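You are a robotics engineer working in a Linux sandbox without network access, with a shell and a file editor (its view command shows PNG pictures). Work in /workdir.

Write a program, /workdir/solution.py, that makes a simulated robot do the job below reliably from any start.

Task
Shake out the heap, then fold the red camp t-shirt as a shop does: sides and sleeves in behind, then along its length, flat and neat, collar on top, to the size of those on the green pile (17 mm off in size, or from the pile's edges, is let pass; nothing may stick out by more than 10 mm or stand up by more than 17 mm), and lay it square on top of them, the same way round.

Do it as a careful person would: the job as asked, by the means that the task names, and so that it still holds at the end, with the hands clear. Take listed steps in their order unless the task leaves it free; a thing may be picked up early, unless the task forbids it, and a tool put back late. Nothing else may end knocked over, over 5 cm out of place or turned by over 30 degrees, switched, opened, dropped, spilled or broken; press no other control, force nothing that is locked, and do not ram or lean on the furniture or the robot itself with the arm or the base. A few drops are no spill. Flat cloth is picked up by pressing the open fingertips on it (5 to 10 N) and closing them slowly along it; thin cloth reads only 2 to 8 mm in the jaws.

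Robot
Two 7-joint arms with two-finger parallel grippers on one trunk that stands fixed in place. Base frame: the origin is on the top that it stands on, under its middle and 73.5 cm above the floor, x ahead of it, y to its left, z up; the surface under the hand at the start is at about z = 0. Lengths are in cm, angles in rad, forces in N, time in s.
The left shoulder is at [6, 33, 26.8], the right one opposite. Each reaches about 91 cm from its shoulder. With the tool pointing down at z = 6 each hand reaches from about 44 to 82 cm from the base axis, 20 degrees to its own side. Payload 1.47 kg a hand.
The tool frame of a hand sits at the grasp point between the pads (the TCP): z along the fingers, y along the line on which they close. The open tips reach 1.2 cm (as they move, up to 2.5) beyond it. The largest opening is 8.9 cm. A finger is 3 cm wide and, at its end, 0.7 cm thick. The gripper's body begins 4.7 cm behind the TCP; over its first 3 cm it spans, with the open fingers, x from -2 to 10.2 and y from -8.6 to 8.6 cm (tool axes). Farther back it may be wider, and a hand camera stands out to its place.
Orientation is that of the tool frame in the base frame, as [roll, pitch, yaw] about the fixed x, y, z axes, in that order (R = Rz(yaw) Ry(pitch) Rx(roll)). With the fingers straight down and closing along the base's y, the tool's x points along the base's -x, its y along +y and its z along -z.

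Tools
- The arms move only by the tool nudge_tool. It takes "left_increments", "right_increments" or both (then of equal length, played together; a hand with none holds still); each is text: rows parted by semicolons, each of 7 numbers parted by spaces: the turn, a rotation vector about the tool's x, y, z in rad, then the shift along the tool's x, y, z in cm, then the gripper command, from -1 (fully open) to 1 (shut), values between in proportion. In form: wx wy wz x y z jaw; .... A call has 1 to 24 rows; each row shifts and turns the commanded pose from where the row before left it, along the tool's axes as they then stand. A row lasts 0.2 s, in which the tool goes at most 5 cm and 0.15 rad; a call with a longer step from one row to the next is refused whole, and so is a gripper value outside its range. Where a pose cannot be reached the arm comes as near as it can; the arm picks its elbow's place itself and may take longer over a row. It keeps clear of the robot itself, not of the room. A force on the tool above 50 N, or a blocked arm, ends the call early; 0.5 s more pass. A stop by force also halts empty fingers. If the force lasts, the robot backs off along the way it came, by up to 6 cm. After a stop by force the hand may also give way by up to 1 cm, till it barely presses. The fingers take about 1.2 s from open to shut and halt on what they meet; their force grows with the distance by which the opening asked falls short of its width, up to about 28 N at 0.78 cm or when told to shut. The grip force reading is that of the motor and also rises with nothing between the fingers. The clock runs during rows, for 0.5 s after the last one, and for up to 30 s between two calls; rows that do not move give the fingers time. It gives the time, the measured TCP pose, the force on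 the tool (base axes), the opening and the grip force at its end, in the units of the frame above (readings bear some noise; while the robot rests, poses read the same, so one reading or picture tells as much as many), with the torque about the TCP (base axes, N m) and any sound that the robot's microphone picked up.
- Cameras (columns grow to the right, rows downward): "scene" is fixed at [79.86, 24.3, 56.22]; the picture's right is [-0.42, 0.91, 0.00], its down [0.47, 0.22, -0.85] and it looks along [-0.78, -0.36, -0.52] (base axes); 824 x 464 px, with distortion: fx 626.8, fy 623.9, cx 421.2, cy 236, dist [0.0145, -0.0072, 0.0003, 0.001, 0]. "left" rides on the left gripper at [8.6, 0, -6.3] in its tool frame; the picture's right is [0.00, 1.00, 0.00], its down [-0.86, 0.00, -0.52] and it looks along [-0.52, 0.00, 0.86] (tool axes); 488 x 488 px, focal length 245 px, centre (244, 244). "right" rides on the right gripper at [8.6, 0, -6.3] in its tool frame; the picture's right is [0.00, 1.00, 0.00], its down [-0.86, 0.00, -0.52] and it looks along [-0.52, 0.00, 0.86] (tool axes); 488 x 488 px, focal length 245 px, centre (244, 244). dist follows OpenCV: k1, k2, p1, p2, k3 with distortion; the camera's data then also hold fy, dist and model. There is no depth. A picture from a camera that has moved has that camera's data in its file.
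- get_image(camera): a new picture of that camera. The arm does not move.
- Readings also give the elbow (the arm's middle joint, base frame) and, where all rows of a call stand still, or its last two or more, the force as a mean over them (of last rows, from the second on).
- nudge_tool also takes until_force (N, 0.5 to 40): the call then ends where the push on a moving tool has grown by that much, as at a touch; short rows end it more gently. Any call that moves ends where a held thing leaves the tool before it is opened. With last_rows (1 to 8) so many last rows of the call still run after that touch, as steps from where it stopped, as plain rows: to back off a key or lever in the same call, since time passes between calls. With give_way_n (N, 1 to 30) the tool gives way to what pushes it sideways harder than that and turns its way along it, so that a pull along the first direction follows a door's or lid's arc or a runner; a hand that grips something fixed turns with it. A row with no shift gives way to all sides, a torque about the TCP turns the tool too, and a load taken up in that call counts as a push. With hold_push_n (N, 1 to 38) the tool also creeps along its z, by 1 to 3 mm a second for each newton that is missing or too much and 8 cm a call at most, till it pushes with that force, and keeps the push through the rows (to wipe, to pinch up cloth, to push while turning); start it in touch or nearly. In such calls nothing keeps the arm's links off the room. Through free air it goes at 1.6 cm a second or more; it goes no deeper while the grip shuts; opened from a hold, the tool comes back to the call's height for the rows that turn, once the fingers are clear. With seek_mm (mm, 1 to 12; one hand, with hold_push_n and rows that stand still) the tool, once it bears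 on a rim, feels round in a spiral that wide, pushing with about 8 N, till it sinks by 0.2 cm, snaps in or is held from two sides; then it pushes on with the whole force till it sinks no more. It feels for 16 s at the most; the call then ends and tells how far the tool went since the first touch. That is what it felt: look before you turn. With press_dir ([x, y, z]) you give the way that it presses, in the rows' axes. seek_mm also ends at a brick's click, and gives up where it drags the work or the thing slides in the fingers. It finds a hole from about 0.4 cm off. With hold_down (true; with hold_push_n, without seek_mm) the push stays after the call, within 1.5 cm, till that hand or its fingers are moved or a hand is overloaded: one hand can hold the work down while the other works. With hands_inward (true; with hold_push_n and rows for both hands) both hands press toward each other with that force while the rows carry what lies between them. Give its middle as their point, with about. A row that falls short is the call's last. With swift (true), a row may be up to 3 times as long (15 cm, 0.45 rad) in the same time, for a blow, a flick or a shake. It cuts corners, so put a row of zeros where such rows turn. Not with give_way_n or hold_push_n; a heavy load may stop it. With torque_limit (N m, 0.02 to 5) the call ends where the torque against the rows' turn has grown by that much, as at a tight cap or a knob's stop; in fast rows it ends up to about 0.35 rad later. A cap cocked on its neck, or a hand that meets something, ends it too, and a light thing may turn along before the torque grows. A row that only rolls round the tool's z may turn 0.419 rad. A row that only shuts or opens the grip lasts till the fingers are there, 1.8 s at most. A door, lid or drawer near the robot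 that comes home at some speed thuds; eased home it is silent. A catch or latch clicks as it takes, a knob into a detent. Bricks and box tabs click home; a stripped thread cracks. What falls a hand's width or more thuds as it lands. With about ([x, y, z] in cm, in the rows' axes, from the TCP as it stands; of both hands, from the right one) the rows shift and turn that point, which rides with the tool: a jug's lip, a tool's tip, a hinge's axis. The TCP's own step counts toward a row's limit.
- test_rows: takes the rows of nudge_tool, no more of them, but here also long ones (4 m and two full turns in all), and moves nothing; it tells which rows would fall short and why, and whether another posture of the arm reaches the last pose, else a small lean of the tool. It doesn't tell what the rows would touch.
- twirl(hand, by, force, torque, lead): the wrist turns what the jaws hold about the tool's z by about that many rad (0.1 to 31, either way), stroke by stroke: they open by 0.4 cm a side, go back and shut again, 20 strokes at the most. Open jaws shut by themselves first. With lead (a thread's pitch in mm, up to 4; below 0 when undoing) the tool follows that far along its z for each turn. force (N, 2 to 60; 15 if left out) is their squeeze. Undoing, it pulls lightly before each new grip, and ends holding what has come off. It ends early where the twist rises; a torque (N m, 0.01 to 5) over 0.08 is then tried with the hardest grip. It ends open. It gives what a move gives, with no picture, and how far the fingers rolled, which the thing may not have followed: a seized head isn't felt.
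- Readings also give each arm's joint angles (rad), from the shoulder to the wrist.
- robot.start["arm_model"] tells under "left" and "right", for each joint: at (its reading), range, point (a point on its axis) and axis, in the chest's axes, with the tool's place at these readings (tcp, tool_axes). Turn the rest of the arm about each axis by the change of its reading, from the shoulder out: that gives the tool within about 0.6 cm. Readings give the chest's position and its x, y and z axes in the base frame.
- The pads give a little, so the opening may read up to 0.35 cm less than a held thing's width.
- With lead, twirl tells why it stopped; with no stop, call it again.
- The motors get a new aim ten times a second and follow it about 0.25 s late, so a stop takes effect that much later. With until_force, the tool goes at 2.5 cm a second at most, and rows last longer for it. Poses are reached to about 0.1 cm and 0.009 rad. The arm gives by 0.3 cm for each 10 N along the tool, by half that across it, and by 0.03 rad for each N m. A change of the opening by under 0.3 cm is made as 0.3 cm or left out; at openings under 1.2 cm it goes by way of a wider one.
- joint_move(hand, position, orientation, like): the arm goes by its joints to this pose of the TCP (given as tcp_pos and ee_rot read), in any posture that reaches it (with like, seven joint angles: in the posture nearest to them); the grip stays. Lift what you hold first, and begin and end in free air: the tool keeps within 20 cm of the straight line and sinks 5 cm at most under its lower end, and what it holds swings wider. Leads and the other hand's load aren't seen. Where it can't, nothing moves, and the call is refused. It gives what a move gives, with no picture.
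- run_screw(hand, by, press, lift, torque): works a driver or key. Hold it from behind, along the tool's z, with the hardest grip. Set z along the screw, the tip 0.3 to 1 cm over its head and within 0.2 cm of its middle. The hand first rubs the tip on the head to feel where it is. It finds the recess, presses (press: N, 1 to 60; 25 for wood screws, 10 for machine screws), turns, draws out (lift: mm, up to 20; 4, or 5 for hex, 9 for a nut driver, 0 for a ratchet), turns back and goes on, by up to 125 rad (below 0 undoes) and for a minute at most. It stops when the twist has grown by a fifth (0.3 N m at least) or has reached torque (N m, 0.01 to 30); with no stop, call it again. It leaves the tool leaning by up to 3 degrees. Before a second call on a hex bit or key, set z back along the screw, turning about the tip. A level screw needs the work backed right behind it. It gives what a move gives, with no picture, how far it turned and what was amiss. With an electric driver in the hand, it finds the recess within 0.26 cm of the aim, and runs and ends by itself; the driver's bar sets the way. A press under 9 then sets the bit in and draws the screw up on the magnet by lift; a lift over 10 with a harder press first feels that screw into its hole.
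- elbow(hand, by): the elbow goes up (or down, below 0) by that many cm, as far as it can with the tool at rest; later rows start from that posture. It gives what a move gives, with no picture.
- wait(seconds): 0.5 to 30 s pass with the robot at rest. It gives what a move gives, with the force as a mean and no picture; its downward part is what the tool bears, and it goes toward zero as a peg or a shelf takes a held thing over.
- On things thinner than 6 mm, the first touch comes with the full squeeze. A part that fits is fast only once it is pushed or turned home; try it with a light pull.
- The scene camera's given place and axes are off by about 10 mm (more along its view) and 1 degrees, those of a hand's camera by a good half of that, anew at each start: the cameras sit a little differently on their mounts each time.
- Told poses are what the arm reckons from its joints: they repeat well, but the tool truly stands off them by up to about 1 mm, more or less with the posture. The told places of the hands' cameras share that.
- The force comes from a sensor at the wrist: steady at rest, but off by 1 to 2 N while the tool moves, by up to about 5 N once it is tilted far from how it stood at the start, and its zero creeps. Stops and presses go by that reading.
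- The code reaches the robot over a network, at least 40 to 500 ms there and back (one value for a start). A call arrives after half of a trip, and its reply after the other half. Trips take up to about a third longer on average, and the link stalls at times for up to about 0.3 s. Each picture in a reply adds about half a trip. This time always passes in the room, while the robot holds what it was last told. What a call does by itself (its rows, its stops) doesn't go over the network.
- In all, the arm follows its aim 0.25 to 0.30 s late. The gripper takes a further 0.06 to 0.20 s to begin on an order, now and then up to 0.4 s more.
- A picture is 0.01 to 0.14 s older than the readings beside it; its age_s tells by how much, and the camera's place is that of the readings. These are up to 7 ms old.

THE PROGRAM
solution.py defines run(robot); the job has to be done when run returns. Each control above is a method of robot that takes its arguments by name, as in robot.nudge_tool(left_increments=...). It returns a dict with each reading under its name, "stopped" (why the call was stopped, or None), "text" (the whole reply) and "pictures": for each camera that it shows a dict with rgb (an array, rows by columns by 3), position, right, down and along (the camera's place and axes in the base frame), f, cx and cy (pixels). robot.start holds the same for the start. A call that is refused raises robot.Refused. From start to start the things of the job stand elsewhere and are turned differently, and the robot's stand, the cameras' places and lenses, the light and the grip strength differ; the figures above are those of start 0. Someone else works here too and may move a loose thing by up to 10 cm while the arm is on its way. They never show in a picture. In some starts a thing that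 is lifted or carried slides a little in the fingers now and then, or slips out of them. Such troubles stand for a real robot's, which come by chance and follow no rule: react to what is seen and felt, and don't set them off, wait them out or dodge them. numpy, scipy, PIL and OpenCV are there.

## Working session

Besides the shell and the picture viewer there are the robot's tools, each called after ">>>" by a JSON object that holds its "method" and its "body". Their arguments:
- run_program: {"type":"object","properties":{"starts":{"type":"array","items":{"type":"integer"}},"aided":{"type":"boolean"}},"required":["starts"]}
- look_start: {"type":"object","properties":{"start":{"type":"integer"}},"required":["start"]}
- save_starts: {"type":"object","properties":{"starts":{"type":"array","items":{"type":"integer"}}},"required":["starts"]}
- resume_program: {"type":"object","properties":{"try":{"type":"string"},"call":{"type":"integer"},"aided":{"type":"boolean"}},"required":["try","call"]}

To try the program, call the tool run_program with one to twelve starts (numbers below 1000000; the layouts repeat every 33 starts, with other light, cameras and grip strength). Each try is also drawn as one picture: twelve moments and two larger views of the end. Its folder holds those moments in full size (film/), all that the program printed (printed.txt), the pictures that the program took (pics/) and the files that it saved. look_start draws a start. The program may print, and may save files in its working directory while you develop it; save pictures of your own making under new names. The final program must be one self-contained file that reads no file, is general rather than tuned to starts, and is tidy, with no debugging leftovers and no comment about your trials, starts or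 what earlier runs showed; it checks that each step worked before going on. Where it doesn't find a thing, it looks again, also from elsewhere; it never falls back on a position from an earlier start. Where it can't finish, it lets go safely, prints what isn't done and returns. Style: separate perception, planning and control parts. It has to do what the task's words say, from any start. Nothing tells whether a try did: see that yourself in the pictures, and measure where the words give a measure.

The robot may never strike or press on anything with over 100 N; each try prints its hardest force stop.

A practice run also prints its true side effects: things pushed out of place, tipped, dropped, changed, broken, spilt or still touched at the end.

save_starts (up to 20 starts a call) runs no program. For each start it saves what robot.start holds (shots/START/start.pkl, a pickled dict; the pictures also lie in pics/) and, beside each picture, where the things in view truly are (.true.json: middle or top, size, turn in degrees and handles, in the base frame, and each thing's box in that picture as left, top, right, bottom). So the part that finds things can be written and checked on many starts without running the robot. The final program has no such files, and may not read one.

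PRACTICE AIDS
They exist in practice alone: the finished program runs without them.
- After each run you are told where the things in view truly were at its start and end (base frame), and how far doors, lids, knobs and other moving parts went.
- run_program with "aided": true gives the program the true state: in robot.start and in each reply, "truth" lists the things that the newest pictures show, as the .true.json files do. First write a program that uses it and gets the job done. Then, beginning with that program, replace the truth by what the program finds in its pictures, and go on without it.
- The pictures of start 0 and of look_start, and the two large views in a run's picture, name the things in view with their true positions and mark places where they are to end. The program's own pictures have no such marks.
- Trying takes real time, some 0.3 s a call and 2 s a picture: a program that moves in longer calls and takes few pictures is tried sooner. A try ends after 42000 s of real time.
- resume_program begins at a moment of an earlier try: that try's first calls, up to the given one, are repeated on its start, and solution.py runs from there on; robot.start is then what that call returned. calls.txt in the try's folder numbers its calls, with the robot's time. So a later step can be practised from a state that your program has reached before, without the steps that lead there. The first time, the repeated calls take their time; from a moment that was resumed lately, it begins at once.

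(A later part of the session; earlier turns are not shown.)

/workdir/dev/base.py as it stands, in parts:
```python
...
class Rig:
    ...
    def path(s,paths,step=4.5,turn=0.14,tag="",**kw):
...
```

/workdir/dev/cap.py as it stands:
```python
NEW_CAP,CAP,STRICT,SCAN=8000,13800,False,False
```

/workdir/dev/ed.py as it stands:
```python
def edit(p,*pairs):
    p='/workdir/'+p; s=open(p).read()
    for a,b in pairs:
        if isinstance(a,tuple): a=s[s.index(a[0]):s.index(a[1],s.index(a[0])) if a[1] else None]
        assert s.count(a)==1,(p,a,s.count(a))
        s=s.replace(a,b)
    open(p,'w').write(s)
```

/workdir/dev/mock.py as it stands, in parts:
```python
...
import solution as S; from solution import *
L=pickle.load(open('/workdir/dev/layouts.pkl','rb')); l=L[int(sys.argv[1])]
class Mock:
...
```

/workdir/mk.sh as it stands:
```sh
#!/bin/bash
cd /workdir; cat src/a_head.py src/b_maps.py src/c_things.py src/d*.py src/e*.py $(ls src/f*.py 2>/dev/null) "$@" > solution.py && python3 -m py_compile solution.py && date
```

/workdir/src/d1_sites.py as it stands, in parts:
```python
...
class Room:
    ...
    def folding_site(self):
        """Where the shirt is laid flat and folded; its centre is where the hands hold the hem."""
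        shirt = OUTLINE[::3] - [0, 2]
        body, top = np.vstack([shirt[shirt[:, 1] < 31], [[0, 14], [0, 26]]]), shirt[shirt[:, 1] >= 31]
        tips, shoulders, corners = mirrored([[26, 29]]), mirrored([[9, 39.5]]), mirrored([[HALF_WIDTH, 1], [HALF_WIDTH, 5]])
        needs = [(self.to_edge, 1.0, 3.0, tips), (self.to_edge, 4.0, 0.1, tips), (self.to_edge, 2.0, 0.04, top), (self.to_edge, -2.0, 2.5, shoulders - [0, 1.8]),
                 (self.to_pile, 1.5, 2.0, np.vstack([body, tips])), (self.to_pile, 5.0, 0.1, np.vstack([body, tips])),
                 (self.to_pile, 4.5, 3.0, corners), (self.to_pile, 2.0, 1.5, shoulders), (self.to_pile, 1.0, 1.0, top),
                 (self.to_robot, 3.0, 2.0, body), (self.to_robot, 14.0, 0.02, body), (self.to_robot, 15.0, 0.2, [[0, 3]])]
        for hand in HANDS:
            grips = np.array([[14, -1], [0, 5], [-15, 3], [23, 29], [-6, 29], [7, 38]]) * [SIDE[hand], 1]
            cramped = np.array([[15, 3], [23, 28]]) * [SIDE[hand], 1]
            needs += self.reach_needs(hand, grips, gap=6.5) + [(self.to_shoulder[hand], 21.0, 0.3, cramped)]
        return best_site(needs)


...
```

```bash
cd /workdir; cat src/d2*
```

```text
# ---------------------------------------------------------------- planning: grips and paths

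CORNER_HANG, HEM_HANG = 32.0, 40.0  # how far the shirt hangs down from two far corners, and from its hem
PACKET_HANG, SCOOP = 15.0, rad(22)  # the packet is gripped this far from its fold, with the fingers leaning in
SHOULDER_LINE = LENGTH - 0.6  # how far the corners of a flat strip's collar end lie from its hem

# How the fingers come out from under a side, as (out, up): smoothing the packet's top, or sparing the strip's flaps.
UNHOOK = [(0.7, 0.3), (1.5, 0.8), (4.5, 0.8), (5.0, 5.0)]
SLIP_OUT = [(0.7, 0.3), (1.5, 1.2), (3.5, 3.5), (4.0, 5.0)]


@dataclass
class Pinch:
    """Where the open fingers press on the cloth, and how far the hand travels while they shut."""
    xy: np.ndarray
    travel: np.ndarray
    yaw: float
    gap: float
    lean: np.ndarray
    hover: float
    floor: float = 0.0

    def above(self, hand, z):
        return pose_at(hand, self.xy, self.floor + z, self.yaw, self.gap, self.lean)

    def shut(self, hand):
        return self.above(hand, 0.3).shifted(self.travel[:2], gap=0.0)


def edge_pinch(edge, inward, yaw, inset, hover=0.6, scoop=0.0):
    """The inner finger holds the cloth down while the outer one sweeps its edge up against it."""
    gap = inset + 1.5
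    travel = np.array([*inward * (gap / 2 - 0.15), -0.3 * gap * math.sin(scoop)])
    return Pinch(edge + inward * (inset - gap / 2), travel, yaw, gap, inward * scoop, hover)


def corner_pinch(hand, corner, yaw, depth, floor=0.0):
    """Both fingers gather the cloth behind a corner; a leaning hand closes where they stand level."""
    tip, inward = corner
    xy = tip + inward * (2.0 + depth)
    if np.linalg.norm(reach_lean(hand, [*xy, floor], NO_LEAN)) > rad(4):
        yaw = near_angle(easy_yaw(hand, xy), yaw, math.pi)
    return Pinch(xy, np.array([*0.6 * direction(yaw), 0.0]), yaw, 4.0, NO_LEAN, 1.2, floor)


def side_scoops(cloth, box, along, pitch, depth):
    """Pinches that reach under both sides of a folded shirt."""
    pinches = {}
    for hand in HANDS:
        edge = cloth.edge(box.at(0, along), box.outward(hand))
        pinch = edge_pinch(edge, -box.outward(hand), camera_yaw(hand, edge, box.ahead), 3.3 + depth, 1.5, SCOOP)
        pinches[hand] = replace(pinch, lean=pinch.lean + box.ahead * pitch)
    return pinches


@dataclass
class Move:
    """Pinches, and the legs that follow from the poses in which the hands then are."""
    pinches: dict
    path: Callable

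    def overhead(self):
        return {hand: pinch.above(hand, CLEAR_HEIGHT) for hand, pinch in self.pinches.items()}

    def hover(self, z=0.0):
        return {hand: pinch.above(hand, pinch.hover + z) for hand, pinch in self.pinches.items()}

    def preview(self):
        held = {hand: pinch.shut(hand) for hand, pinch in self.pinches.items()}
        return [self.hover(), held] + self.path(held)

    def suits_wrists(self):
        return all(abs(wrist_turn(hand, pose)) < 3.0 for leg in self.preview() for hand, pose in leg.items())


def arc(held, ends, rise, steps=10):
    """Legs over half an ellipse from the held poses to the end poses, as a fold needs them."""
    def pose(hand, share):
        start, end = held[hand], ends[hand]
        plain = start.blend(end, share)
        xy = start.xy + (end.xy - start.xy) * (1 - math.cos(math.pi * share)) / 2
        z = plain.tip[2] + rise * np.linalg.norm(end.xy - start.xy) / 2 * math.sin(math.pi * share)
        return pose_at(hand, xy, z, plain.yaw, 0.0, plain.lean)

    return [{hand: pose(hand, (i + 1) / steps) for hand in held} for i in range(steps)]


def line_yaws(places, site):
    """Yaws that close across the line between two places and keep the wrists in range on to the site."""
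    line = heading(places[LEFT] - places[RIGHT])
    turn = near_angle(heading(perp(site.ahead)) - line, 0.0, 2 * math.pi)
    return {hand: near_angle(line, (easy_yaw(hand, xy) + easy_yaw(hand, site.at(SIDE[hand] * 16, 6)) - turn) / 2, math.pi)
            for hand, xy in places.items()}


def line_poses(site, held, width, along, z):
    """Both hands on a line across the site, turned along with the cloth that they hold."""
    across = heading(perp(site.ahead))
    turn = near_angle(across - heading(held[LEFT].xy - held[RIGHT].xy), 0.0, 2 * math.pi)
    poses = {}
    for hand in HANDS:
        yaw, easy = near_angle(across, held[hand].yaw + turn, math.pi), easy_yaw(hand, site.at(SIDE[hand] * 18, 12))
        poses[hand] = pose_at(hand, site.at(SIDE[hand] * width / 2, along), z,
                              yaw if abs(yaw - easy) < 2.3 else near_angle(yaw, easy, math.pi))
    return poses


def hoist(site, hang):
    """The path that lifts what two hands hold until it hangs free over the site."""
    def path(held):
        width = np.linalg.norm(held[LEFT].xy - held[RIGHT].xy)
        return [{hand: moved(hand, pose, z=7) for hand, pose in held.items()},
                line_poses(site, held, width, 22, hang + 9)]

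    return path


def parted(held, width):
    """The two hands at least this far apart."""
    span = held[LEFT].xy - held[RIGHT].xy
    spare = max(width - np.linalg.norm(span), 0.0) / 2
    return {hand: moved(hand, pose, SIDE[hand] * spare * unit(span)) for hand, pose in held.items()}


def lay_legs(site, held, width, hang):
    """Legs that lay the hanging cloth down toward the robot and draw it a little, to smooth it."""
    return [line_poses(site, held, width - less, along, z)
            for less, along, z in [(0.8, hang + 4, hang + 3), (0.8, hang, hang - 2), (0.8, 4, 3), (1.8, 0, 0.8)]]


def sweep_off(way):
    """How opening fingers leave an edge that they have laid down: how far out and how far up."""
    return [(-0.6, 0.0), (way, 0.0), (way + 1, 3.0)]


def retreats(hand, pose, way, steps, room):
    """Ways for an opening hand to leave the cloth by the given steps; the last one goes straight up."""
    *sweeps, upward = ([{hand: moved(hand, pose, share * out * way, up, gap=2.0)} for out, up in steps]
                       for share in (1.0, 0.6, 0.3, 0.0))
    return [*filter(room.admits, sweeps), upward]


def corner_lifts(corners, site, hang, depth):
    """Ways to take two corners and hang the shirt from them."""
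    corners = dict(zip(HANDS, sorted(corners, key=lambda corner: -site.local(corner[0])[0])))
    yaws = line_yaws({hand: tip for hand, (tip, _) in corners.items()}, site)
    for turn in (0.0, 0.8, -0.8):
        yield Move({hand: corner_pinch(hand, corners[hand], yaws[hand] + turn * SIDE[hand], depth) for hand in HANDS},
                   hoist(site, hang))


def hem_lifts(cloth, hem, site, depth):
    """Ways to take the hem beside its corners and hang the shirt from it."""
    edges = {}
    for hand in HANDS:
        out = perp(hem.ahead) * SIDE[hand] * np.sign(hem.ahead @ site.ahead)
        edges[hand] = cloth.edge(cloth.edge(hem.at(0, 2), out) - 1.8 * out, -hem.ahead)
    yaws = line_yaws(edges, site)
    for flipped in ((), (RIGHT,), (LEFT,)):
        turned = {hand: yaw - (hand in flipped) * math.copysign(math.pi, yaw - easy_yaw(hand, edges[hand]))
                  for hand, yaw in yaws.items()}
        yield Move({hand: edge_pinch(edges[hand], hem.ahead, turned[hand], 3.0 + depth) for hand in HANDS},
                   hoist(site, HEM_HANG))


def bundle_lifts(cloth, way, site, room, depth):
    """Ways for one hand, the right one if it can, to take a tip and to lift the shirt clear over the site."""
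    for hand in (RIGHT, LEFT):
        for (corner, floor), turn in product(room.first_grips(cloth, way, hand), (0.0, 0.8, -0.8)):
            easy = (easy_yaw(hand, corner[0]) + easy_yaw(hand, site.at(0, 14))) / 2

            def path(held, hand=hand, easy=easy):
                yaw = near_angle(heading(perp(site.ahead)), (held[hand].yaw + 2 * easy) / 3, math.pi)
                return [{hand: moved(hand, held[hand], z=14)}, {hand: pose_at(hand, site.at(8, 15), 56, yaw)}]

            yaw = near_angle(heading(corner[1]) + turn, easy, math.pi)
            yield Move({hand: corner_pinch(hand, corner, yaw, depth, floor)}, path)


def trail_legs(site, yaw):
    return [{RIGHT: pose_at(RIGHT, site.at(across, 16), z, yaw)} for across, z in [(30, 52), (-20, 5), (-28, 2)]]


def put_down_legs(hand, pose, site):
    """Legs that bring whatever one hand still holds back onto the table."""
    yaw = easy_yaw(hand, site.at(0, 15))
    return [{hand: moved(hand, pose, z=max(0.0, 30 - pose.tip[2]))}] + [
        {hand: pose_at(hand, site.at(SIDE[hand] * across, 15), z, yaw)} for across, z in [(-8, 54), (14, 3)]]


def tip_lifts(corner, holding, site, depth):
    """Ways for the left hand to take the far tip of what the right one holds, and to hang the shirt from both."""
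    yaw = line_yaws({LEFT: corner[0], RIGHT: holding.xy}, site)[LEFT]
    for turn in (0.0, 0.8, -0.8):
        yield Move({LEFT: corner_pinch(LEFT, corner, yaw + turn, depth)},
                   lambda held: hoist(site, CORNER_HANG)({**held, RIGHT: holding}))


def cuff_place(cloth, frame, side, start, room):
    """The first place on a sleeve's edge, from start toward the hem, that lies on the table and clear of the pile."""
    out = frame.outward(side)
    places = np.array([cloth.edge(start - down * frame.ahead, out, 0.8) for down in np.arange(0, 7, 1.5)])
    spare = np.minimum(sample(room.to_edge, places) - 0.5, sample(room.to_pile, places + 2.2 * out) - 1.8)
    return places[np.argmax(np.minimum(spare, 0))]


def sleeve_pulls(cloth, spread, room, depth):
    """Ways to draw both sleeves out to where they belong."""
    frame, edges, goals = spread.frame(), {}, {}
    for hand in HANDS:
        start = sleeve_tip(cloth, spread, hand) - 1.5 * frame.ahead
        edges[hand] = cuff_place(cloth, frame, hand, start, room)
        down = (start - edges[hand]) @ frame.ahead
        goals[hand] = spread.at(SIDE[hand] * (22.6 - 0.75 * down), max(30.6 - down, frame.local(edges[hand])[1] - 2.0))

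    def path(held):
        return [{hand: moved(hand, pose, z=0.7) for hand, pose in held.items()},
                {hand: pose_at(hand, goals[hand], 0.7, pose.yaw) for hand, pose in held.items()}]

    for camera in (frame.ahead, -frame.ahead):
        yield Move({hand: edge_pinch(edge, -frame.outward(hand), camera_yaw(hand, edge, camera),
                                     np.clip(abs(frame.local(edge)[0]) - HALF_WIDTH, 1.7, 2.2) + depth)
                    for hand, edge in edges.items()}, path)


def side_folds(cloth, spread, side, parts, half_width, room, depth):
    """Ways to fold the named parts of one side over the back, the best one first.

    Where the robot is in the way, the hand at the hem grips farther up and leans its wrist away.
    """
    frame, alone = spread.frame(), len(parts) == 1
    out, line = frame.outward(side), frame.at(SIDE[side] * half_width, 0)
    cuff = cuff_place(cloth, frame, side, spread.at(SIDE[side] * SLEEVE_TIP[0], SLEEVE_TIP[1] - 0.7), room)
    for hands, (along, pitch), tilt in product(((side, other(side)), (other(side), side)),
                                               ((3.0, 0), (5.0, 0), (5.0, 14), (8.0, 14)), (1.0, 0.5, 0.0)):
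        hem = cloth.edge(spread.at(SIDE[side] * HALF_WIDTH, along), out)
        # edge, inset and lean; then at the end: height, slack and added lean
        plans = {"sleeve": (cuff, 2.2, NO_LEAN, 2.1, 0.3 if alone else 0.6, out * rad(15) * tilt),
                 "hem": (hem, 1.8, -frame.ahead * rad(pitch), 2.2, -1.0 if alone else 1.1 - 0.2 * along, out * rad(30) * tilt)}
        shares = {hand: plans[part] for hand, part in zip(hands, parts)}

        def path(held, shares=shares):
            ends = {hand: Pose(np.array([*(held[hand].xy + out * (2 * (line - held[hand].xy) @ out + slack)), z]),
                               held[hand].yaw, lean + added, 0.0)
                    for hand, (_, _, lean, z, slack, added) in shares.items()}
            return arc(held, ends, 0.7)

        yield Move({hand: replace(edge_pinch(edge, -out, camera_yaw(hand, edge, frame.ahead), inset + depth), lean=lean)
                    for hand, (edge, inset, lean, *_) in shares.items()}, path)


def overhang(strip, room):
    """How far the strip's shoulders reach beyond the table's edge."""
    shoulders = [strip.end(-1) + SHOULDER_LINE * strip.ahead + 7.5 * strip.outward(hand) for hand in HANDS]
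    return -sample(room.to_edge, shoulders).min()


def draws_ahead(strip, room):
    """How far to draw the strip ahead so that its packet lies on the table and clear of the shoulders, best first."""
    def cramp(draw):
        sides = np.array([strip.end(-1) + draw * strip.ahead + 9.5 * strip.outward(hand) for hand in HANDS])
        near = 30.0 - min(np.linalg.norm(side - SHOULDER[hand]) for hand, side in zip(HANDS, sides))
        over = 1.0 - sample(room.to_edge, sides + 18 * strip.ahead).min()
        return max(near, 0) + 3 * max(over, 0) + 3 * max(24 - sides[:, 0].mean(), 0) + 0.2 * draw

    return sorted([0, *range(3, 26, 2)], key=cramp)[:6]


def strip_pleats(cloth, strip, room, depth):
    """Ways to draw the strip to where it is best folded and then to take its shoulders back onto the table."""
    back = overhang(strip, room) + 2.5
    along = SHOULDER_LINE - max(back + 1.0, 8.0) - strip.length / 2
    for draw, pitch in product(draws_ahead(strip, room), (0, -8, 8)):
        def path(held, draw=draw):
            return [carry_poses(strip, strip, held, ahead, z, 0, 0) for ahead, z in
                    [(0, 1.0), (draw, 1.0), (draw - 3, 3.5), (-back + 2, 3.5), (-back, 1.5)]]

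        yield Move(side_scoops(cloth, strip, along, rad(pitch), depth), path)


def length_folds(cloth, strip, room, depth):
    """Ways to fold the collar end over the hem so that the packet is as long as the pile; a pleat is drawn out first.

    The pinches take the flaps along, and the hands come down in a straight line: so the sleeves do not swing out.
    """
    ahead, hem = strip.ahead, Frame(strip.end(-1), strip.ahead)
    edges = {hand: cloth.edge(cloth.edge(strip.end(1) - 5 * ahead, strip.outward(hand)) - 1.8 * strip.outward(hand), ahead, 0.5)
             for hand in HANDS}
    pleat = SHOULDER_LINE - np.mean([hem.local(edge)[1] for edge in edges.values()])
    crease = LENGTH - 2.2 - room.pile.length
    draws = sorted(draws_ahead(strip, room), key=lambda draw: draw * (pleat > 2))
    for cameras, draw, tilt in product(((LEFT, RIGHT), (RIGHT, RIGHT), (LEFT, LEFT)), draws, (20, 10)):
        # a camera between the hands needs their wrists farther apart
        leans = {hand: -strip.outward(hand) * rad(9) * (cameras[0] == cameras[1]) for hand in HANDS}

        def path(held, draw=draw, tilt=tilt, leans=leans):
            starts = {hand: moved(hand, pose, ahead * (draw + pleat), 1.0 if draw else 0.0) for hand, pose in held.items()}
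            ends = {}
            for hand, pose in held.items():
                across, along = hem.local(pose.xy)
                end = hem.at(across, draw + 2 * crease - along - pleat)
                ends[hand] = Pose(np.array([*end, 1.6]), pose.yaw, leans[hand] + ahead * rad(tilt), 0.0)
            rise = arc(starts, ends, 0.87, 14)
            legs = rise[:7] + rise[-1:]
            return [starts] + legs if draw else legs[min(max(round(pleat / 2), 0), 3):]

        yield Move({hand: replace(edge_pinch(edge, -ahead, camera_yaw(hand, edge, strip.outward(camera)), 4.0 + depth, 1.2),
                                  lean=leans[hand]) for (hand, edge), camera in zip(edges.items(), cameras)}, path)


def carry_poses(frame, packet, held, along, z, pitch, roll):
    """The hands as they gripped the packet, were it at frame and shifted along it; their wrists stay apart."""
    turn = near_angle(heading(frame.ahead) - heading(packet.ahead), 0.0, 2 * math.pi)
    lean, poses = frame.ahead * pitch + perp(frame.ahead) * roll, {}
    for hand in (LEFT, RIGHT):
        wanted = lean - frame.outward(hand) * SCOOP
        xy = frame.at(*(packet.local(held[hand].xy) + [0, along]))
        poses[hand] = pose_at(hand, xy, z, held[hand].yaw + turn, 0.0, wanted)
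        lean = lean + poses[hand].lean - wanted
    return poses


def packet_lifts(cloth, packet, depth):
    """Ways to scoop up the packet by its sides, near the collar, and to let it hang."""
    def path(held):
        return [carry_poses(packet, packet, held, along, z, 0, 0) for along, z in
                [(5, 8), (PACKET_HANG - 3, PACKET_HANG - 1), (PACKET_HANG - 3, PACKET_HANG + 10)]]

    for pitch in (0, -8, 8):
        yield Move(side_scoops(cloth, packet, packet.length / 2 - PACKET_HANG, rad(pitch), depth), path)


def stackings(packet, held, pile):
    """Paths that lay the hanging packet on the pile, from its fold on; held is where it was gripped."""
    for pitch in (0, -15, 15, -30):
        for roll in (0, -15, 15):
            yield [carry_poses(pile, packet, held, along, PILE_TOP + z, rad(pitch), rad(roll)) for along, z in
                   [(PACKET_HANG, PACKET_HANG + 4), (PACKET_HANG, PACKET_HANG + 1), (1.9, 5.4), (-0.1, 1.3)]]


def pat_places(pile):
    """Where the stacked shirt is patted flat, from the chest outward."""
    return [pile.at(across * way, along) for along, way in [(-2.0, 1), (-7.3, -1), (3.5, 1), (9.0, -1)]
            for across in (-6.3, 0.0, 6.3)]


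def pat_poses(hand, pile, places):
    """A hand's poses level with the pile's top; a leaning hand is turned so that its fingertips stand level."""
    easy = easy_yaw(hand, pile.centre)
    upright = all(not reach_lean(hand, [*xy, PILE_TOP], NO_LEAN).any() for xy in places)
    yaw = near_angle(heading(pile.ahead), easy, math.pi)
    return [pose_at(hand, xy, PILE_TOP, yaw if upright else easy_yaw(hand, xy), 3.0) for xy in places]
```

```bash
cd /workdir; cat src/e_*
```

```text
# ---------------------------------------------------------------- control

WIDEST = 8.9


class Arms:
    """Moves the hands through poses and notices stops and poses that were not reached."""

    def __init__(self, robot):
        self.robot, self.reply = robot, robot.start
        self.asked = {hand: self.gap(hand) if self.gap(hand) > 1.5 else 0.0 for hand in HANDS}

    def time(self):
        return self.reply["t"]

    def gap(self, hand):
        return self.reply[hand + "_finger_gap"]

    def force(self, hand):
        return np.array(self.reply[hand + "_wrist_force"], float)

    def pose(self, hand):
        """The measured pose, with the opening that was last asked for."""
        axes = Rotation.from_euler("xyz", self.reply[hand + "_ee_rot"]).as_matrix()
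        tip = np.array(self.reply[hand + "_tcp_pos"], float) + FINGER * axes[:, 2]
        lean = unit(axes[:2, 2]) * math.acos(min(1.0, -axes[2, 2]))
        wound = easy_yaw(hand, tip) + SIDE[hand] * self.reply[hand + "_joint angles"][6]
        yaw = near_angle(heading(-(leaning(lean).T @ axes)[:2, 0]), wound, 2 * math.pi)
        return Pose(tip, yaw, lean, self.asked[hand])

    def poses(self, hands):
        return {hand: self.pose(hand) for hand in hands}

    def track(self, legs, step, turn):
        """Each hand's poses, row by row. A leg maps hands to poses and may name its least "rows"."""
        track = {hand: [self.pose(hand)] for hand in HANDS if any(hand in leg for leg in legs)}
        for leg in legs:
            spans = {hand: (poses[-1], leg.get(hand, poses[-1])) for hand, poses in track.items()}
            rows = max([leg.get("rows", 1)] + [a.rows_to(b, step, turn) for a, b in spans.values()])
            for hand, (a, b) in spans.items():
                track[hand] += [a.blend(b, (i + 1) / rows) for i in range(rows)]
        return track

    @staticmethod
    def increments(track, first, last):
        def row(a, b):
            axes = a.axes()
            numbers = [*Rotation.from_matrix(axes.T @ b.axes()).as_rotvec(), *(axes.T @ (b.tcp() - a.tcp())),
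                       np.clip(1 - 2 * b.gap / WIDEST, -1, 1)]
            return " ".join(f"{number:.5f}" for number in numbers)

        return {hand + "_increments": ";".join(map(row, poses[first:last], poses[first + 1:last + 1]))
                for hand, poses in track.items()}

    def can_reach(self, legs):
        track = self.track([{hand: leg[hand] for hand in HANDS if hand in leg} for leg in legs], 200.0, 1.6)
        reply = self.robot.test_rows(**self.increments(track, 0, 24))
        return not any("fall short" in key for key in reply)

    def move(self, legs, step=4.6, turn=0.14, slack=1.5, **options):
        """Runs the legs; returns False where until_force ended them."""
        track = self.track(legs, step, turn)
        count = len(next(iter(track.values()))) - 1
        share = math.ceil(count / math.ceil(count / 24))
        for first in range(0, count, share):
            last = min(first + share, count)
            try:
                self.reply = self.robot.nudge_tool(**self.increments(track, first, last), **options)
            except self.robot.Refused as refusal:
                raise Setback(str(refusal)) from refusal
            self.asked.update({hand: poses[last].gap for hand, poses in track.items()})
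            if self.reply["stopped"]:
                if "until_force" in options and "left the tool" not in self.reply["stopped"]:
                    return False
                raise Setback(self.reply["stopped"])
            for hand, poses in track.items():
                if np.linalg.norm(self.pose(hand).tip - poses[last].tip) > slack:
                    raise Setback(f"the {hand} hand did not reach its place")
        return True

    def swing(self, hand, pose):
        """Takes a hand to a pose by the joints, elbow up, unless the arm finds no way."""
        try:
            self.reply = self.robot.joint_move(hand=hand, position=pose.tcp().tolist(), like=posture(hand, pose),
                                               orientation=Rotation.from_matrix(pose.axes()).as_euler("xyz").tolist())
        except self.robot.Refused:
            return
        if self.reply["stopped"]:
            raise Setback(self.reply["stopped"])

    def raise_elbows(self):
        for hand in HANDS:
            if abs(self.reply[hand + "_joint angles"][2]) > 0.8:
                with suppress(self.robot.Refused):
                    self.reply = self.robot.elbow(hand=hand, by=25)

    def picture(self, hand):
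        return self.robot.get_image(camera=hand)["pictures"][hand]


class Hands(Arms):
    """The gestures with cloth: pinching, carrying, shaking, stretching and letting go."""

    def shut(self):
        return [hand for hand in HANDS if self.asked[hand] == 0]

    def empty(self):
        return [hand for hand in self.shut() if self.gap(hand) < 0.12]

    def travel(self, leg):
        """Takes the free hands up and on to the given poses, or else aside; tells whether they got there."""
        self.raise_elbows()
        free = self.poses(hand for hand in HANDS if hand not in self.shut())
        low = {hand: moved(hand, pose, z=CLEAR_HEIGHT - pose.tip[2])
               for hand, pose in free.items() if pose.tip[2] < CLEAR_HEIGHT - 2}
        if low:
            with suppress(Setback):
                self.move([low], slack=math.inf)
        goals = {hand: leg.get(hand) or parked(hand) for hand in sorted(free, key=lambda hand: (hand in leg, -free[hand].tip[2]))}

        def away():
            return {hand: pose for hand, pose in goals.items() if self.pose(hand).rows_to(pose, 1.5, 0.1) > 1}

        for first in (True, False, False):
            for hand, pose in away().items():
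                self.swing(hand, pose)
            if first and len(away()) == 2:  # each arm may stand in the other's way
                self.swing(LEFT, parked(LEFT))
        return not any(hand in leg for hand in away())

    def first_reachable(self, paths):
        for legs in paths:
            if self.can_reach(legs):
                return legs
        raise OutOfReach("the arms do not reach")

    def take(self, moves):
        """Pinches the cloth for the first move that is within reach, and gives that move's path."""
        for move in moves:
            if move.suits_wrists() and self.travel(move.overhead()) and self.can_reach(move.preview()):
                break
        else:
            raise OutOfReach("the arms do not reach")
        self.move([move.hover(3.5), {"rows": 3, **move.hover()}])
        if any(self.force(hand)[2] > 6 for hand in move.pinches):
            raise Setback("a finger has met something hard")
        now = self.poses(move.pinches)
        shut = {hand: replace(pose, tip=pose.tip + move.pinches[hand].travel, gap=0.0) for hand, pose in now.items()}
        self.move([{"rows": 5, **now}, {"rows": 6, **shut}, {"rows": 1}], hold_push_n=7, slack=math.inf)
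        held = self.poses(move.pinches)
        if self.empty() or any(self.gap(hand) > 1.6 for hand in held):
            self.open(held)
            raise Miss("the fingers did not get hold of the cloth")
        return move.path(held)

    def carry(self, legs, **options):
        finished = self.move(legs, **{"slack": 4.0, **options})
        if self.empty():
            raise Setback("the shirt slipped out of the fingers")
        return finished

    def shake(self, stroke):
        up = self.poses(self.shut())
        down = {hand: moved(hand, pose, z=-stroke) for hand, pose in up.items()}
        self.carry([down, {"rows": 1}, up, {"rows": 1}] * 2, step=14.0, turn=0.4, swift=True)

    def width(self):
        return float(np.linalg.norm(self.pose(LEFT).xy - self.pose(RIGHT).xy))

    def stretch(self, goals, force):
        """Parts the hands toward their goals, but only until the cloth between them is just taut."""
        across, slack_forces = unit(self.pose(LEFT).xy - self.pose(RIGHT).xy), self.force(RIGHT) - self.force(LEFT)
        for _ in range(5):
            pull = (self.force(RIGHT) - self.force(LEFT) - slack_forces)[:2] @ across / 2
            if pull > 0.8 or self.carry([goals], step=0.4, until_force=force):
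                return

    def open(self, hands):
        """Opens the fingers where they are and lifts them off."""
        now = self.poses(hands)
        self.move([{"rows": 3, **{hand: pose.shifted(z=0.2, gap=3.0) for hand, pose in now.items()}},
                   {hand: moved(hand, pose, z=3.0, gap=3.0) for hand, pose in now.items()}], step=1.6, slack=math.inf)

    def pat(self, hand, pose):
        """Presses the fingertips lightly on a place; tells whether it was within reach."""
        above, near = ({hand: moved(hand, pose, z=z)} for z in (5.0, 2.4))
        if self.pose(hand).tip[2] > CLEAR_HEIGHT - 2:
            self.travel({hand: moved(hand, pose, z=CLEAR_HEIGHT - pose.tip[2])})
        if not self.can_reach([above, {hand: pose}]):
            return False
        self.move([above, near], step=3.0)
        self.move([{hand: pose.shifted(z=-0.3)}], step=0.5, until_force=9)
        self.move([above], step=3.0)
        return True

    def release(self, options):
        """Opens the fingers a little and takes them off the cloth, each hand by the first of its ways that it reaches."""
        ways = [next(filter(self.can_reach, each[:-1]), each[-1]) for each in options]
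        first, *rest = ({hand: pose for part in parts for hand, pose in part.items()} for parts in zip(*ways))
        with suppress(Setback):  # a way that ends early is made up for when the hands rise
            self.move([{"rows": 3, **first}, *rest], step=1.6, slack=math.inf)
```

```bash
cd /workdir; cat src/f_*
```

```text
# ---------------------------------------------------------------- the job

ATTEMPTS = 25
PATIENCE, TIME_LIMIT = 1800.0, 2400.0  # s; until then a flaw means folding anew, and a new attempt may begin
OPEN_AREA = 865.0  # the shirt covers at least this when it is draped from two opposite corners
SPREADING = 0.6  # the strip is folded this much narrower than the pile, as it widens when it is handled
RIM = 0.45  # a folded shirt's rounded edges reach this far beyond what is seen of its top, and its collar three times as far


class Job:
    """The steps of the job. Each begins with a look that checks what the step before has left."""

    def __init__(self, robot):
        self.hands = Hands(robot)
        self.mounts = self.table = self.room = self.airing = self.folding = self.spread = self.view = None
        self.places, self.flaws = {}, {}

    # looking

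    def survey(self):
        pictures = []
        for leg in SURVEY:
            self.hands.travel(leg)
            pictures += [(hand, self.hands.picture(hand)) for hand in HANDS]
        self.mounts = calibrate(pictures)
        views = [View(hand, picture, self.mounts[hand]) for hand, picture in pictures]
        self.table = find_table(views)
        for colour in ("red", "green"):
            found = filter(None, (find_cloth(view, 4.0, colour, grow(self.table, 3)) for view in views))
            best = max(found, key=lambda cloth: (cloth.whole, area(cloth.mask)), default=None)
            self.places[colour] = best.middle() if best else np.array(LOOKOUTS[0], float)

    def look(self, xy, height, turn):
        hand = LEFT if xy[1] > 14 or RIGHT in self.hands.shut() else RIGHT
        self.hands.travel({hand: view_pose(hand, xy, height, SIDE[hand] * math.pi + turn)})
        self.view = View(hand, self.hands.picture(hand), self.mounts[hand])
        return self.view

    def seek(self, colour, z, height, turn=0.0):
        """Finds a shirt from straight above, where it was last or else from other places."""
        for xy in [self.places[colour]] + LOOKOUTS:
            cloth = find_cloth(self.look(xy, height, turn), z, colour, grow(self.table, 6))
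            for _ in range(2):
                if cloth and not (cloth.whole and np.linalg.norm(cloth.middle() - xy) < height / 7):
                    xy = cloth.middle()
                    cloth = find_cloth(self.look(xy, height, turn), z, colour, grow(self.table, 6))
            if cloth:
                self.places[colour] = np.asarray(xy, float)
                return cloth
        raise Lost(f"no {colour} cloth is to be seen on the table")

    def shirt(self, site, z, height=58.0):
        return self.seek("red", z, height, heading(site.ahead))

    def locate_pile(self):
        for turn in (0.0, 0.6, -0.6):
            cloth = self.seek("green", PILE_TOP - 0.6, 50.0, turn)
            if cloth.whole and 280 < area(cloth.mask) < 520 and area(cloth.printed) > 25:
                box = cloth.folded_box(cloth.toward_print())
                pile = Box(box.at(0, -RIM), box.ahead, box.width + 2 * RIM, box.length + 3 * RIM)
                if not self.room or pile.size_error(self.room.pile) < 1.2:
                    self.room = Room(self.table, pile)
                    return
        raise Setback("the top of the green pile is not in full view")

    def flat_shirt(self):
        """The shirt as it lies on its front at the folding site, and how much of its outline is in place."""
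        cloth = self.shirt(self.folding, 0.5)
        hem = self.spread.frame() if self.spread else find_hem(cloth, -self.folding.ahead)
        if cloth.shows_front():
            raise Setback("the shirt lies on its back")
        if not hem:
            raise Setback("the hem does not lie straight")
        self.spread, share = fit_spread(cloth, hem, self.table)
        return cloth, share

    def demand(self, what, error, limit):
        """Asks for neatness. Once time is short a flaw is only noted, so that the shirt still ends folded."""
        if error > limit:
            self.flaws[what] = f"{what} is {error:.1f} cm off"
            if self.hands.time() < PATIENCE:
                raise Setback(self.flaws[what])

    # opening out

    def take(self, moves):
        return self.hands.take(move for move in moves if self.room.admits(move.preview()))

    def release(self, ways, steps):
        self.hands.release([retreats(hand, self.hands.pose(hand), way, steps, self.room) for hand, way in ways.items()])

    def persist(self, step, *arguments):
        """Repeats a step whose pinch has missed, each time deeper into the cloth."""
        for depth in (0.0, 0.5, 1.0):
            try:
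                return step(*arguments, depth)
            except Miss:
                continue
        raise Setback("the fingers do not get hold of the cloth")

    def trail(self, way, depth):
        """Lifts the shirt by its farthest tip in a way, shakes it and trails it, so that the opposite tip lies free."""
        cloth = self.shirt(self.airing, 1.0)
        self.hands.carry(self.take(bundle_lifts(cloth, way, self.airing, self.room, depth)))
        self.places["red"] = self.airing.at(-4, 15)
        if LEFT in self.hands.shut():
            raise Setback("the shirt had to be fetched with the left hand")
        self.hands.shake(12.0)
        self.hands.carry(trail_legs(self.airing, self.hands.pose(RIGHT).yaw), slack=10.0)

    def take_far_tip(self, depth):
        holding = self.hands.pose(RIGHT)
        view = self.look(self.airing.at(10, 15), 50.0, heading(self.airing.ahead))
        cloth = find_cloth(view, 0.6, "red", grow(self.table, 6))
        if not cloth:
            raise Setback("the shirt has not come along")
        corner = cloth.corner(lambda points: np.linalg.norm(points - holding.xy, axis=1))
        self.hands.carry(self.take(tip_lifts(corner, holding, self.airing, depth)))

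    def take_sleeves(self, depth):
        """The draped shirt's farthest tip is a sleeve; of its near corners the other sleeve is the farther from it."""
        cloth = self.shirt(self.airing, 0.6)
        far = cloth.corner(lambda points: self.airing.local(points)[:, 1] + 0.3 * np.abs(self.airing.local(points)[:, 0]))
        ends = [cloth.corner(lambda points: points @ (self.airing.outward(hand) - 0.5 * self.airing.ahead)) for hand in HANDS]
        near = max(ends, key=lambda end: np.linalg.norm(end[0] - far[0]))
        self.hands.carry(self.take(corner_lifts([far, near], self.airing, CORNER_HANG, depth)))

    def take_hem(self, outward, depth):
        cloth = self.shirt(self.airing, 0.6)
        hem = find_hem(cloth, outward)
        if not hem:
            raise Setback("the hem does not lie free")
        self.hands.carry(self.take(hem_lifts(cloth, hem, self.folding, depth)))

    def drape(self, site, widest, hang):
        """Stretches and shakes the shirt that hangs from both hands, and lays it down toward the robot."""
        self.hands.stretch(parted(self.hands.poses(HANDS), widest), 1.8)
        width = self.hands.width()
        self.hands.shake(7.0)
        self.hands.raise_elbows()
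        self.hands.carry(lay_legs(site, self.hands.poses(HANDS), width, hang), step=3.6, slack=6.0)
        self.release({hand: -site.ahead for hand in HANDS}, sweep_off(3.2 if site is self.folding else 2.0))
        self.places["red"], self.spread = site.at(0, hang / 2), None

    def air(self):
        """Drapes the shirt from two corners; gives it, and its hem where that lies free on the far side."""
        self.drape(self.airing, 47.0, CORNER_HANG)
        cloth = self.shirt(self.airing, 0.6)
        return cloth, find_hem(cloth, self.airing.ahead)

    def open_out(self):
        """From any state to one in which the shirt lies on its back with the hem free on the far side.

        Draped from a sleeve and the opposite hem corner, the shirt shows which side is up and where its sleeves are.
        Draped from those it is turned over. Other tips bring up the other side. As the collar often hides the print,
        the side is checked again once the shirt is laid flat.
        """
        ahead = self.airing.ahead
        way = near_left = unit(self.airing.outward(LEFT) - 0.5 * ahead)
        self.persist(self.trail, near_left)
        self.release({RIGHT: self.airing.outward(RIGHT)}, sweep_off(2.0))
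        for _ in range(6):
            self.persist(self.trail, way)
            self.persist(self.take_far_tip)
            cloth, hem = self.air()
            turned = not hem and not cloth.shows_front() and area(cloth.mask) > OPEN_AREA
            if turned:
                self.persist(self.take_sleeves)
                cloth, hem = self.air()
            if hem and not cloth.lies_face_down(hem):
                return
            way = near_left if hem or turned else ahead
        raise Setback("the shirt does not come open")

    def pull_sleeves(self, depth):
        cloth, _ = self.flat_shirt()
        lift, goals = self.take(sleeve_pulls(cloth, self.spread, self.room, depth))
        self.hands.carry([lift])
        self.hands.stretch(goals, 1.4)
        self.release({hand: self.spread.frame().outward(hand) for hand in HANDS}, sweep_off(3.0))

    def smooth_out(self):
        """Draws the sleeves out and tells whether the shirt is fit to be folded; the folds hide a turned-over cuff."""
        for pulls, enough in enumerate((0.85, 0.5, 0.4)):
            if pulls:
                self.persist(self.pull_sleeves)
            cloth, share = self.flat_shirt()
            cover = sleeve_cover(cloth, self.spread, self.table)
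            if share < 0.8 or np.linalg.norm(self.spread.axes[1]) < 0.965 or cover < 0.25:
                break
            if cover > enough:
                return True
        return False

    def lay_flat(self):
        for outward in (self.airing.ahead, -self.folding.ahead, -self.folding.ahead):
            self.persist(self.take_hem, outward)
            self.drape(self.folding, 28.8, HEM_HANG)
            if self.smooth_out():
                return
        raise Setback("the shirt does not lie flat")

    # folding

    def fold_parts(self, side, parts, depth):
        cloth, half = self.shirt(self.folding, 0.5), (self.room.pile.width - SPREADING) / 2
        if side == LEFT:
            errors = half_widths(cloth, self.spread.frame(), RIGHT) - half
            self.demand("the first side", max(errors.max(), -0.6 * errors.min()), 1.5)
            half -= np.clip(np.median(errors), -0.25, 0.8)
        self.hands.carry(self.take(side_folds(cloth, self.spread, side, parts, half, self.room, depth)), step=3.5)
        self.release({hand: -self.spread.frame().outward(side) for hand in self.hands.shut()}, sweep_off(2.2))

    def fold_side(self, side):
        """Folds a side in with both hands, or part by part where there is room for one hand only."""
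        try:
            self.persist(self.fold_parts, side, ("sleeve", "hem"))
        except OutOfReach:
            for part in ("hem", "sleeve"):
                self.persist(self.fold_parts, side, (part,))

    def strip(self):
        cloth = self.shirt(self.folding, 0.8)
        return cloth, find_strip(cloth, self.spread.frame().ahead)

    def draw_in(self, depth):
        """Where the shoulders hang over the table's edge, takes them back onto it."""
        cloth, strip = self.strip()
        self.demand("the width", abs(strip.width + SPREADING / 2 - self.room.pile.width), 1.7)
        if overhang(strip, self.room) > 1.5:
            self.hands.carry(self.take(strip_pleats(cloth, strip, self.room, depth)), step=2.5)
            self.release({hand: strip.outward(hand) for hand in HANDS}, SLIP_OUT)

    def fold_length(self, depth):
        cloth, strip = self.strip()
        self.hands.carry(self.take(length_folds(cloth, strip, self.room, depth)), step=3.5)
        self.places["red"] = (self.hands.pose(LEFT).xy + self.hands.pose(RIGHT).xy) / 2 + 8 * strip.ahead
        self.release({hand: -strip.ahead for hand in HANDS}, sweep_off(4.8))

    def packet(self, z, ahead):
        cloth = self.seek("red", z, 40.5 + z)
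        if not cloth.shows_front():
            raise Setback("the shirt's front is not on top")
        packet = cloth.folded_box(ahead)
        self.demand("an edge", cloth.jut(packet), 1.0)
        return cloth, packet

    def stack(self, depth):
        self.locate_pile()
        cloth, packet = self.packet(1.8, self.spread.frame().ahead)
        self.demand("the size", packet.size_error(self.room.pile), 1.8)
        lift = self.take(packet_lifts(cloth, packet, depth))
        held, pile = self.hands.poses(HANDS), self.room.pile
        self.hands.carry(lift, step=3.5)
        legs = self.hands.first_reachable(stackings(packet, held, replace(pile, centre=pile.at(0.25, 0))))
        self.places["red"] = pile.centre
        self.hands.carry(legs[:2], step=3.0)
        self.hands.raise_elbows()
        self.hands.carry(legs[2:], step=2.0)
        self.release({hand: pile.outward(hand) for hand in HANDS}, UNHOOK)

    def check_landing(self):
        if np.linalg.norm(self.seek("red", PILE_TOP + 1.8, PILE_TOP + 42.3).middle() - self.room.pile.centre) > 3.0:
            raise Setback("the shirt has not come to lie on the pile")

    def flatten(self):
        pile = self.room.pile
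        places = pat_places(pile)
        for hand in sorted(HANDS, key=lambda hand: abs(np.linalg.norm(pile.centre - SHOULDER[hand]) - 45)):
            places = [pose.xy for pose in pat_poses(hand, pile, places) if not self.hands.pat(hand, pose)]

    def inspect(self):
        """Checks the stacked shirt against where the pile was, and against what is still to be seen of it."""
        self.flaws, pile = {}, self.room.pile
        cloth, packet = self.packet(PILE_TOP + 1.8, pile.ahead)
        self.demand("the size", packet.size_error(pile), 1.5)
        self.demand("the place", np.abs(pile.local(packet.corners()) - pile.local(pile.corners())).max(), 1.6)
        green = find_cloth(self.view, PILE_TOP, "green", self.table & (distance_map(pile.centre) < 26))
        if green:
            self.demand("the pile's edge", -np.percentile(clearance(packet.mask())[green.mask], 1), 1.7)

    # the whole

    def attempt(self):
        if not self.room:
            self.locate_pile()
        self.airing = self.room.airing_site()
        self.open_out()
        with suppress(Setback):
            self.locate_pile()
        self.folding = self.room.folding_site()
        self.lay_flat()
        for side in (RIGHT, LEFT):
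            self.fold_side(side)
        self.persist(self.draw_in)
        self.persist(self.fold_length)
        self.persist(self.stack)
        self.check_landing()
        with suppress(Setback):
            self.flatten()
        self.inspect()

    def put_down(self):
        """Lays down what the hands still hold and takes them clear."""
        holding = [hand for hand in self.hands.shut() if hand not in self.hands.empty()]
        carrier = next((hand for hand in holding[::-1] if self.hands.pose(hand).tip[2] > 14), None)
        for _ in range(3):
            try:
                others = [hand for hand in self.hands.shut() if hand != carrier]
                if others:
                    self.hands.open(others)
                self.hands.travel({})
                if carrier in self.hands.shut():
                    self.hands.move(put_down_legs(carrier, self.hands.pose(carrier), self.airing), slack=math.inf)
                    self.hands.open([carrier])
                    self.places["red"] = self.airing.at(0, 15)
                return self.hands.travel({})
            except Setback as setback:
                print("While letting go:", setback)


def run(robot):
    job = Job(robot)
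    try:
        job.survey()
        for _ in range(ATTEMPTS):
            try:
                job.attempt()
                break
            except Setback as setback:
                if job.hands.time() > TIME_LIMIT:
                    raise
                print("Starting again:", setback)
                job.put_down()
        else:
            raise Setback("no attempt came to its end")
        flaws = ", ".join(job.flaws.values())
        print(f"Not done neatly: {flaws}." if flaws else "The red shirt lies folded on the green pile.")
    except (Lost, Setback) as trouble:
        print(f"Not done, the shirt is not folded and stacked: {trouble}.")
    finally:
        job.put_down()
```

```bash
cd /workdir; python3 - <<'E'
import sys; sys.path.insert(0,'/workdir/dev'); from ed import edit
edit('src/d1_sites.py',("""        needs = [(self.to_edge, 1.0, 3.0, tips), (self.to_edge, 4.0, 0.1, tips), (self.to_edge, 2.0, 0.04, top), (self.to_edge, -2.0, 2.5, shoulders - [0, 1.8]),
""","""        needs = [(self.to_edge, 1.0, 3.0, tips), (self.to_edge, 4.0, 0.1, tips),
                 (self.to_edge, 2.0, 0.04, top), (self.to_edge, -2.0, 2.5, shoulders - [0, 1.8]),
"""))
E
sed -i 's/^NEW_CAP,CAP,STRICT,SCAN=.*/NEW_CAP,CAP,STRICT,SCAN=8000,13800,True,False/' dev/cap.py
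./mk.sh dev/spy.py dev/wrap.py dev/cap.py; cat dev/wrap.py | head -5; cat dev/spy.py; cat dev/mock.py | head -80; mkdir -p /tmp/m; cd /tmp/m && for l in 8 31 4; do timeout 170 python3 /workdir/dev/mock.py $l; grep '##' log.txt; done
```

```text
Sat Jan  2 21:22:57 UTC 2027
_run, _Job = run, Job
class Cap(Exception): pass
class Job(_Job):
    def real(s): return _tm.time()-s.hands.robot.t0
    def survey(s):
import pickle as _pk, time as _tm, sys as _sys
class Spy:
    "development wrapper: logs calls and truth to files"
    def __init__(s,robot):
        s.r=robot; s.start=robot.start; s.Refused=robot.Refused; s.n=0; s.t0=_tm.time(); s.f=open("log.txt","w"); s.rec=[]; s.truth=None; s.pile=None; s.notes={}
        s.take(robot.start); s.rec.append(dict(n=0,kind="start",truth=robot.start.get("truth"),notes=s.notes))
    def take(s,rep):
        for t in rep.get("truth") or []:
            if "red" in t["name"]: s.truth=t
            if "green" in t["name"] and t["centre"][2]>3: s.pile=t
    def log(s,*a): s.f.write(" ".join(map(str,a))+"\n"); s.f.flush()
    def tag(s):
        f=_sys._getframe(2); names=[]
        while f and f.f_code.co_name!="run":
            if f.f_code.co_name not in("move","picture","<listcomp>","<dictcomp>","<genexpr>"): names.append(f.f_code.co_name)
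            f=f.f_back
        return "/".join(names[:2][::-1])
    def __getattr__(s,name):
        fn=getattr(s.r,name)
        def call(**kw):
            try: rep=fn(**kw)
            except s.Refused as e:
                s.log(f"[-] REFUSED {name} {s.tag()}",kw.get("hand"),[round(x) for x in kw.get("position",[])],str(e)[:100]); raise
            s.n+=1; s.take(rep); tag=s.tag()
            if name=="get_image":
                s.log(f"[{s.n}] look {kw['camera']} {tag}",s.truth and [s.truth[k] for k in("own_corners","neck","lies_open","top_z")])
                s.rec.append(dict(n=s.n,kind="look",tag=tag,cam=kw["camera"],truth=rep.get("truth")))
                _pk.dump(s.rec,open("rec.pkl","wb"))
            elif name=="test_rows":
                s.log(f"[{s.n}] test {tag}",*[k[0]+" "+v[v.find("("):][:110] for k,v in rep.items() if "fall short" in k])
            elif "t" in rep:
                s.log(f"[{s.n}] {tag} t={rep['t']} real={_tm.time()-s.t0:.0f}",*[f"| {h[0]} {[round(x,1) for x in rep[h+'_tcp_pos']]} F{rep[h+'_wrist_force']} g{rep[h+'_finger_gap']} e{rep[h+'_elbow'][2]:.0f} j{rep[h+'_joint angles'][2]:.1f},{rep[h+'_joint angles'][6]:.1f}".replace(", ",",") for h in ("left","right")],
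                      "STOP "+str(rep["stopped"])[:150] if rep["stopped"] else "",*[l[:220] for l in rep["text"].split("\n") if "short" in l or "sound" in l or "slid" in l])
            return rep
        return call
import sys,pickle; sys.path.insert(0,'/workdir')
import solution as S; from solution import *
L=pickle.load(open('/workdir/dev/layouts.pkl','rb')); l=L[int(sys.argv[1])]
class Mock:
    class Refused(Exception): pass
    def __init__(s):
        s.start=pickle.load(open('/workdir/shots/8/start.pkl','rb')); s.rep={k:v for k,v in s.start.items()}; s.t=0
    def nudge_tool(s,**k):
        r=dict(s.rep); r['stopped']=None; r['text']=''; r['t']=s.t
        for h in HANDS:
            if h+'_increments' not in k: continue
            R=Rotation.from_euler('xyz',r[h+'_ee_rot']).as_matrix(); p=np.array(r[h+'_tcp_pos'],float); j=list(r[h+'_joint angles']); rows=k[h+'_increments'].split(';'); assert len(rows)<=24
            for row in rows:
                v=np.array(row.split(),float); m=3 if k.get('swift') else 1
                assert np.linalg.norm(v[3:6])<=5*m and np.linalg.norm(v[:3])<=.15*m,(row,k)
                a=heading(p[:2]-SHOULDER[h]); p=p+R@v[3:6]; R=R@Rotation.from_rotvec(v[:3]).as_matrix(); j[6]+=SIDE[h]*(-v[2]-(heading(p[:2]-SHOULDER[h])-a))
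            r[h+'_tcp_pos']=list(p); r[h+'_ee_rot']=Rotation.from_matrix(R).as_euler('xyz'); r[h+'_joint angles']=j; r[h+'_finger_gap']=max(0.3,(1-v[6])/2*8.9)
        s.t+=len(rows)*.2+.7; s.rep=r
        f=sys._getframe(1); n=[]
        while f: n.append(f.f_code.co_name); f=f.f_back
        if '-v' in sys.argv: print(f"{s.t:.0f}",'/'.join(n[1:4][::-1]),len(rows),*[(np.round(r[h+'_tcp_pos']).tolist(),round(r[h+'_joint angles'][6],1)) for h in HANDS])
        return r
    def joint_move(s,hand,position,orientation,like):
        r=dict(s.rep); r['stopped']=None; r['text']=''; s.t+=3; r['t']=s.t
        r[hand+'_tcp_pos']=position; r[hand+'_ee_rot']=orientation; r[hand+'_joint angles']=like; s.rep=r
        if '-v' in sys.argv: print(f"{s.t:.0f} swing",hand,np.round(position),round(like[6],1))
        return r
    def elbow(s,hand,by): return s.rep
    def wait(s,seconds): return s.rep
    def test_rows(s,**k): return {}
    def get_image(s,camera): return {"pictures":{camera:s.start['pictures'][camera]}}
def poly(F,pts,white=None):
    m=np.zeros(MAP_SHAPE,np.uint8); cv2.fillPoly(m,[to_cell(np.array([F.at(*p) for p in pts])).round().astype(np.int32)],1)
    return Cloth(m>0,distance_map(F.at(*white))<4 if white else m>9,True)
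P=Box(l["pile"][0],-l["pile"][1],*l["pile"][2:]); rect=lambda w,a,b:[[w,a],[w,b],[-w,b],[-w,a]]
def survey(s):
    s.table=np.unpackbits(l['table']).reshape(MAP_SHAPE)>0; s.mounts={h:np.zeros(6) for h in HANDS}; s.places={"red":np.array([40,-5.]),"green":P.centre}
    for leg in SURVEY: s.hands.travel(leg)
Job.survey=survey; cnt={}
def fc(view,z,colour,within):
    f=sys._getframe(1); n=[]
    while f:
        n.append(f.f_code.co_name)
        if 'self' in f.f_locals and isinstance(f.f_locals['self'],Job): J=f.f_locals['self']; loc=f.f_locals if f.f_code.co_name=='fold_parts' else locals().get('loc',{})
        f=f.f_back
    if colour=='green' and 'inspect' in n: return None
    if colour=='green': return poly(P,rect(9,-10.8,10.8),(0,4))
    A,F=J.airing,J.folding
    if 'trail' in n or 'take_far_tip' in n: return poly(A,[[18,15],[0,22],[-28,15],[0,8]])
    if 'air' in n:
        cnt['o']=cnt.get('o',0)+1
        if cnt['o']>2: return poly(Frame(A.at(0,31),-A.ahead),OUTLINE,(0,20))
    if 'take_sleeves' in n or 'open_out' in n: return poly(A,[[24,-1],[-25,-1],[-16,29],[8,22]])
    if 'take_hem' in n: return poly(Frame(A.at(0,31),-A.ahead),OUTLINE)
    if 'inspect' in n or 'check_landing' in n: return poly(P,rect(9.3,-11,11),(0,4))
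    if 'packet' in n: return poly(F,rect(9.3,-4,18.3),(0,12))
    if 'strip' in n:
        c=poly(F,rect(9.3,-2,40)); return replace(c,mask=c.mask&J.table)
    if 'smooth_out' in n:
        cnt['p']=cnt.get('p',0)+1
        if cnt['p']<=2: return poly(F,np.clip(OUTLINE,[-21.5,-9],[21.5,99])-[0,2])
    if loc.get('side')==LEFT: return poly(F,np.clip(OUTLINE,[-9.3,-9],[99,99])-[0,2])
    return poly(F,OUTLINE-[0,2])
S.find_cloth=fc; S.ATTEMPTS=2
run(Mock())
## laid out: 1.00 sleeves 0.84, length 1.004
## laid out: 1.00 sleeves 1.00, length 1.004
## the first side: 0.1 cm off
## the width: 0.7 cm off
## an edge: 0.0 cm off
## the size: 1.0 cm off
## an edge: 0.1 cm off
## the size: 0.9 cm off
## the place: 0.9 cm off
## DONE 438
## Starting again: once more
## laid out: 1.00 sleeves 1.00, length 1.004
## the first side: 0.1 cm off
## the width: 0.7 cm off
## an edge: 0.0 cm off
## the size: 1.0 cm off
## an edge: 0.1 cm off
## the size: 0.9 cm off
## the place: 0.9 cm off
## DONE 745
## Starting again: once more
## Not done, the shirt is not folded and stacked: no attempt came to its end.
## laid out: 1.00 sleeves 0.83, length 1.002
## laid out: 1.00 sleeves 1.00, length 1.002
## the first side: 0.1 cm off
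## the width: 0.1 cm off
## an edge: 0.1 cm off
## the size: 0.9 cm off
## an edge: 0.1 cm off
## the size: 1.1 cm off
## the place: 1.0 cm off
## DONE 458
## Starting again: once more
## laid out: 1.00 sleeves 1.00, length 1.002
## the first side: 0.1 cm off
## the width: 0.1 cm off
## an edge: 0.1 cm off
## the size: 0.9 cm off
## an edge: 0.1 cm off
## the size: 1.1 cm off
## the place: 1.0 cm off
## DONE 782
## Starting again: once more
## Not done, the shirt is not folded and stacked: no attempt came to its end.
## laid out: 1.00 sleeves 0.82, length 1.004
## laid out: 1.00 sleeves 1.00, length 1.004
## the first side: 0.1 cm off
## the width: 0.1 cm off
## an edge: 0.1 cm off
## the size: 0.7 cm off
## an edge: 0.1 cm off
## the size: 1.1 cm off
## the place: 1.0 cm off
## DONE 471
## Starting again: once more
## laid out: 1.00 sleeves 1.00, length 1.004
## the first side: 0.1 cm off
## the width: 0.1 cm off
## an edge: 0.1 cm off
## the size: 0.7 cm off
## an edge: 0.1 cm off
## the size: 1.1 cm off
## the place: 1.0 cm off
## DONE 808
## Starting again: once more
## Not done, the shirt is not folded and stacked: no attempt came to its end.
```

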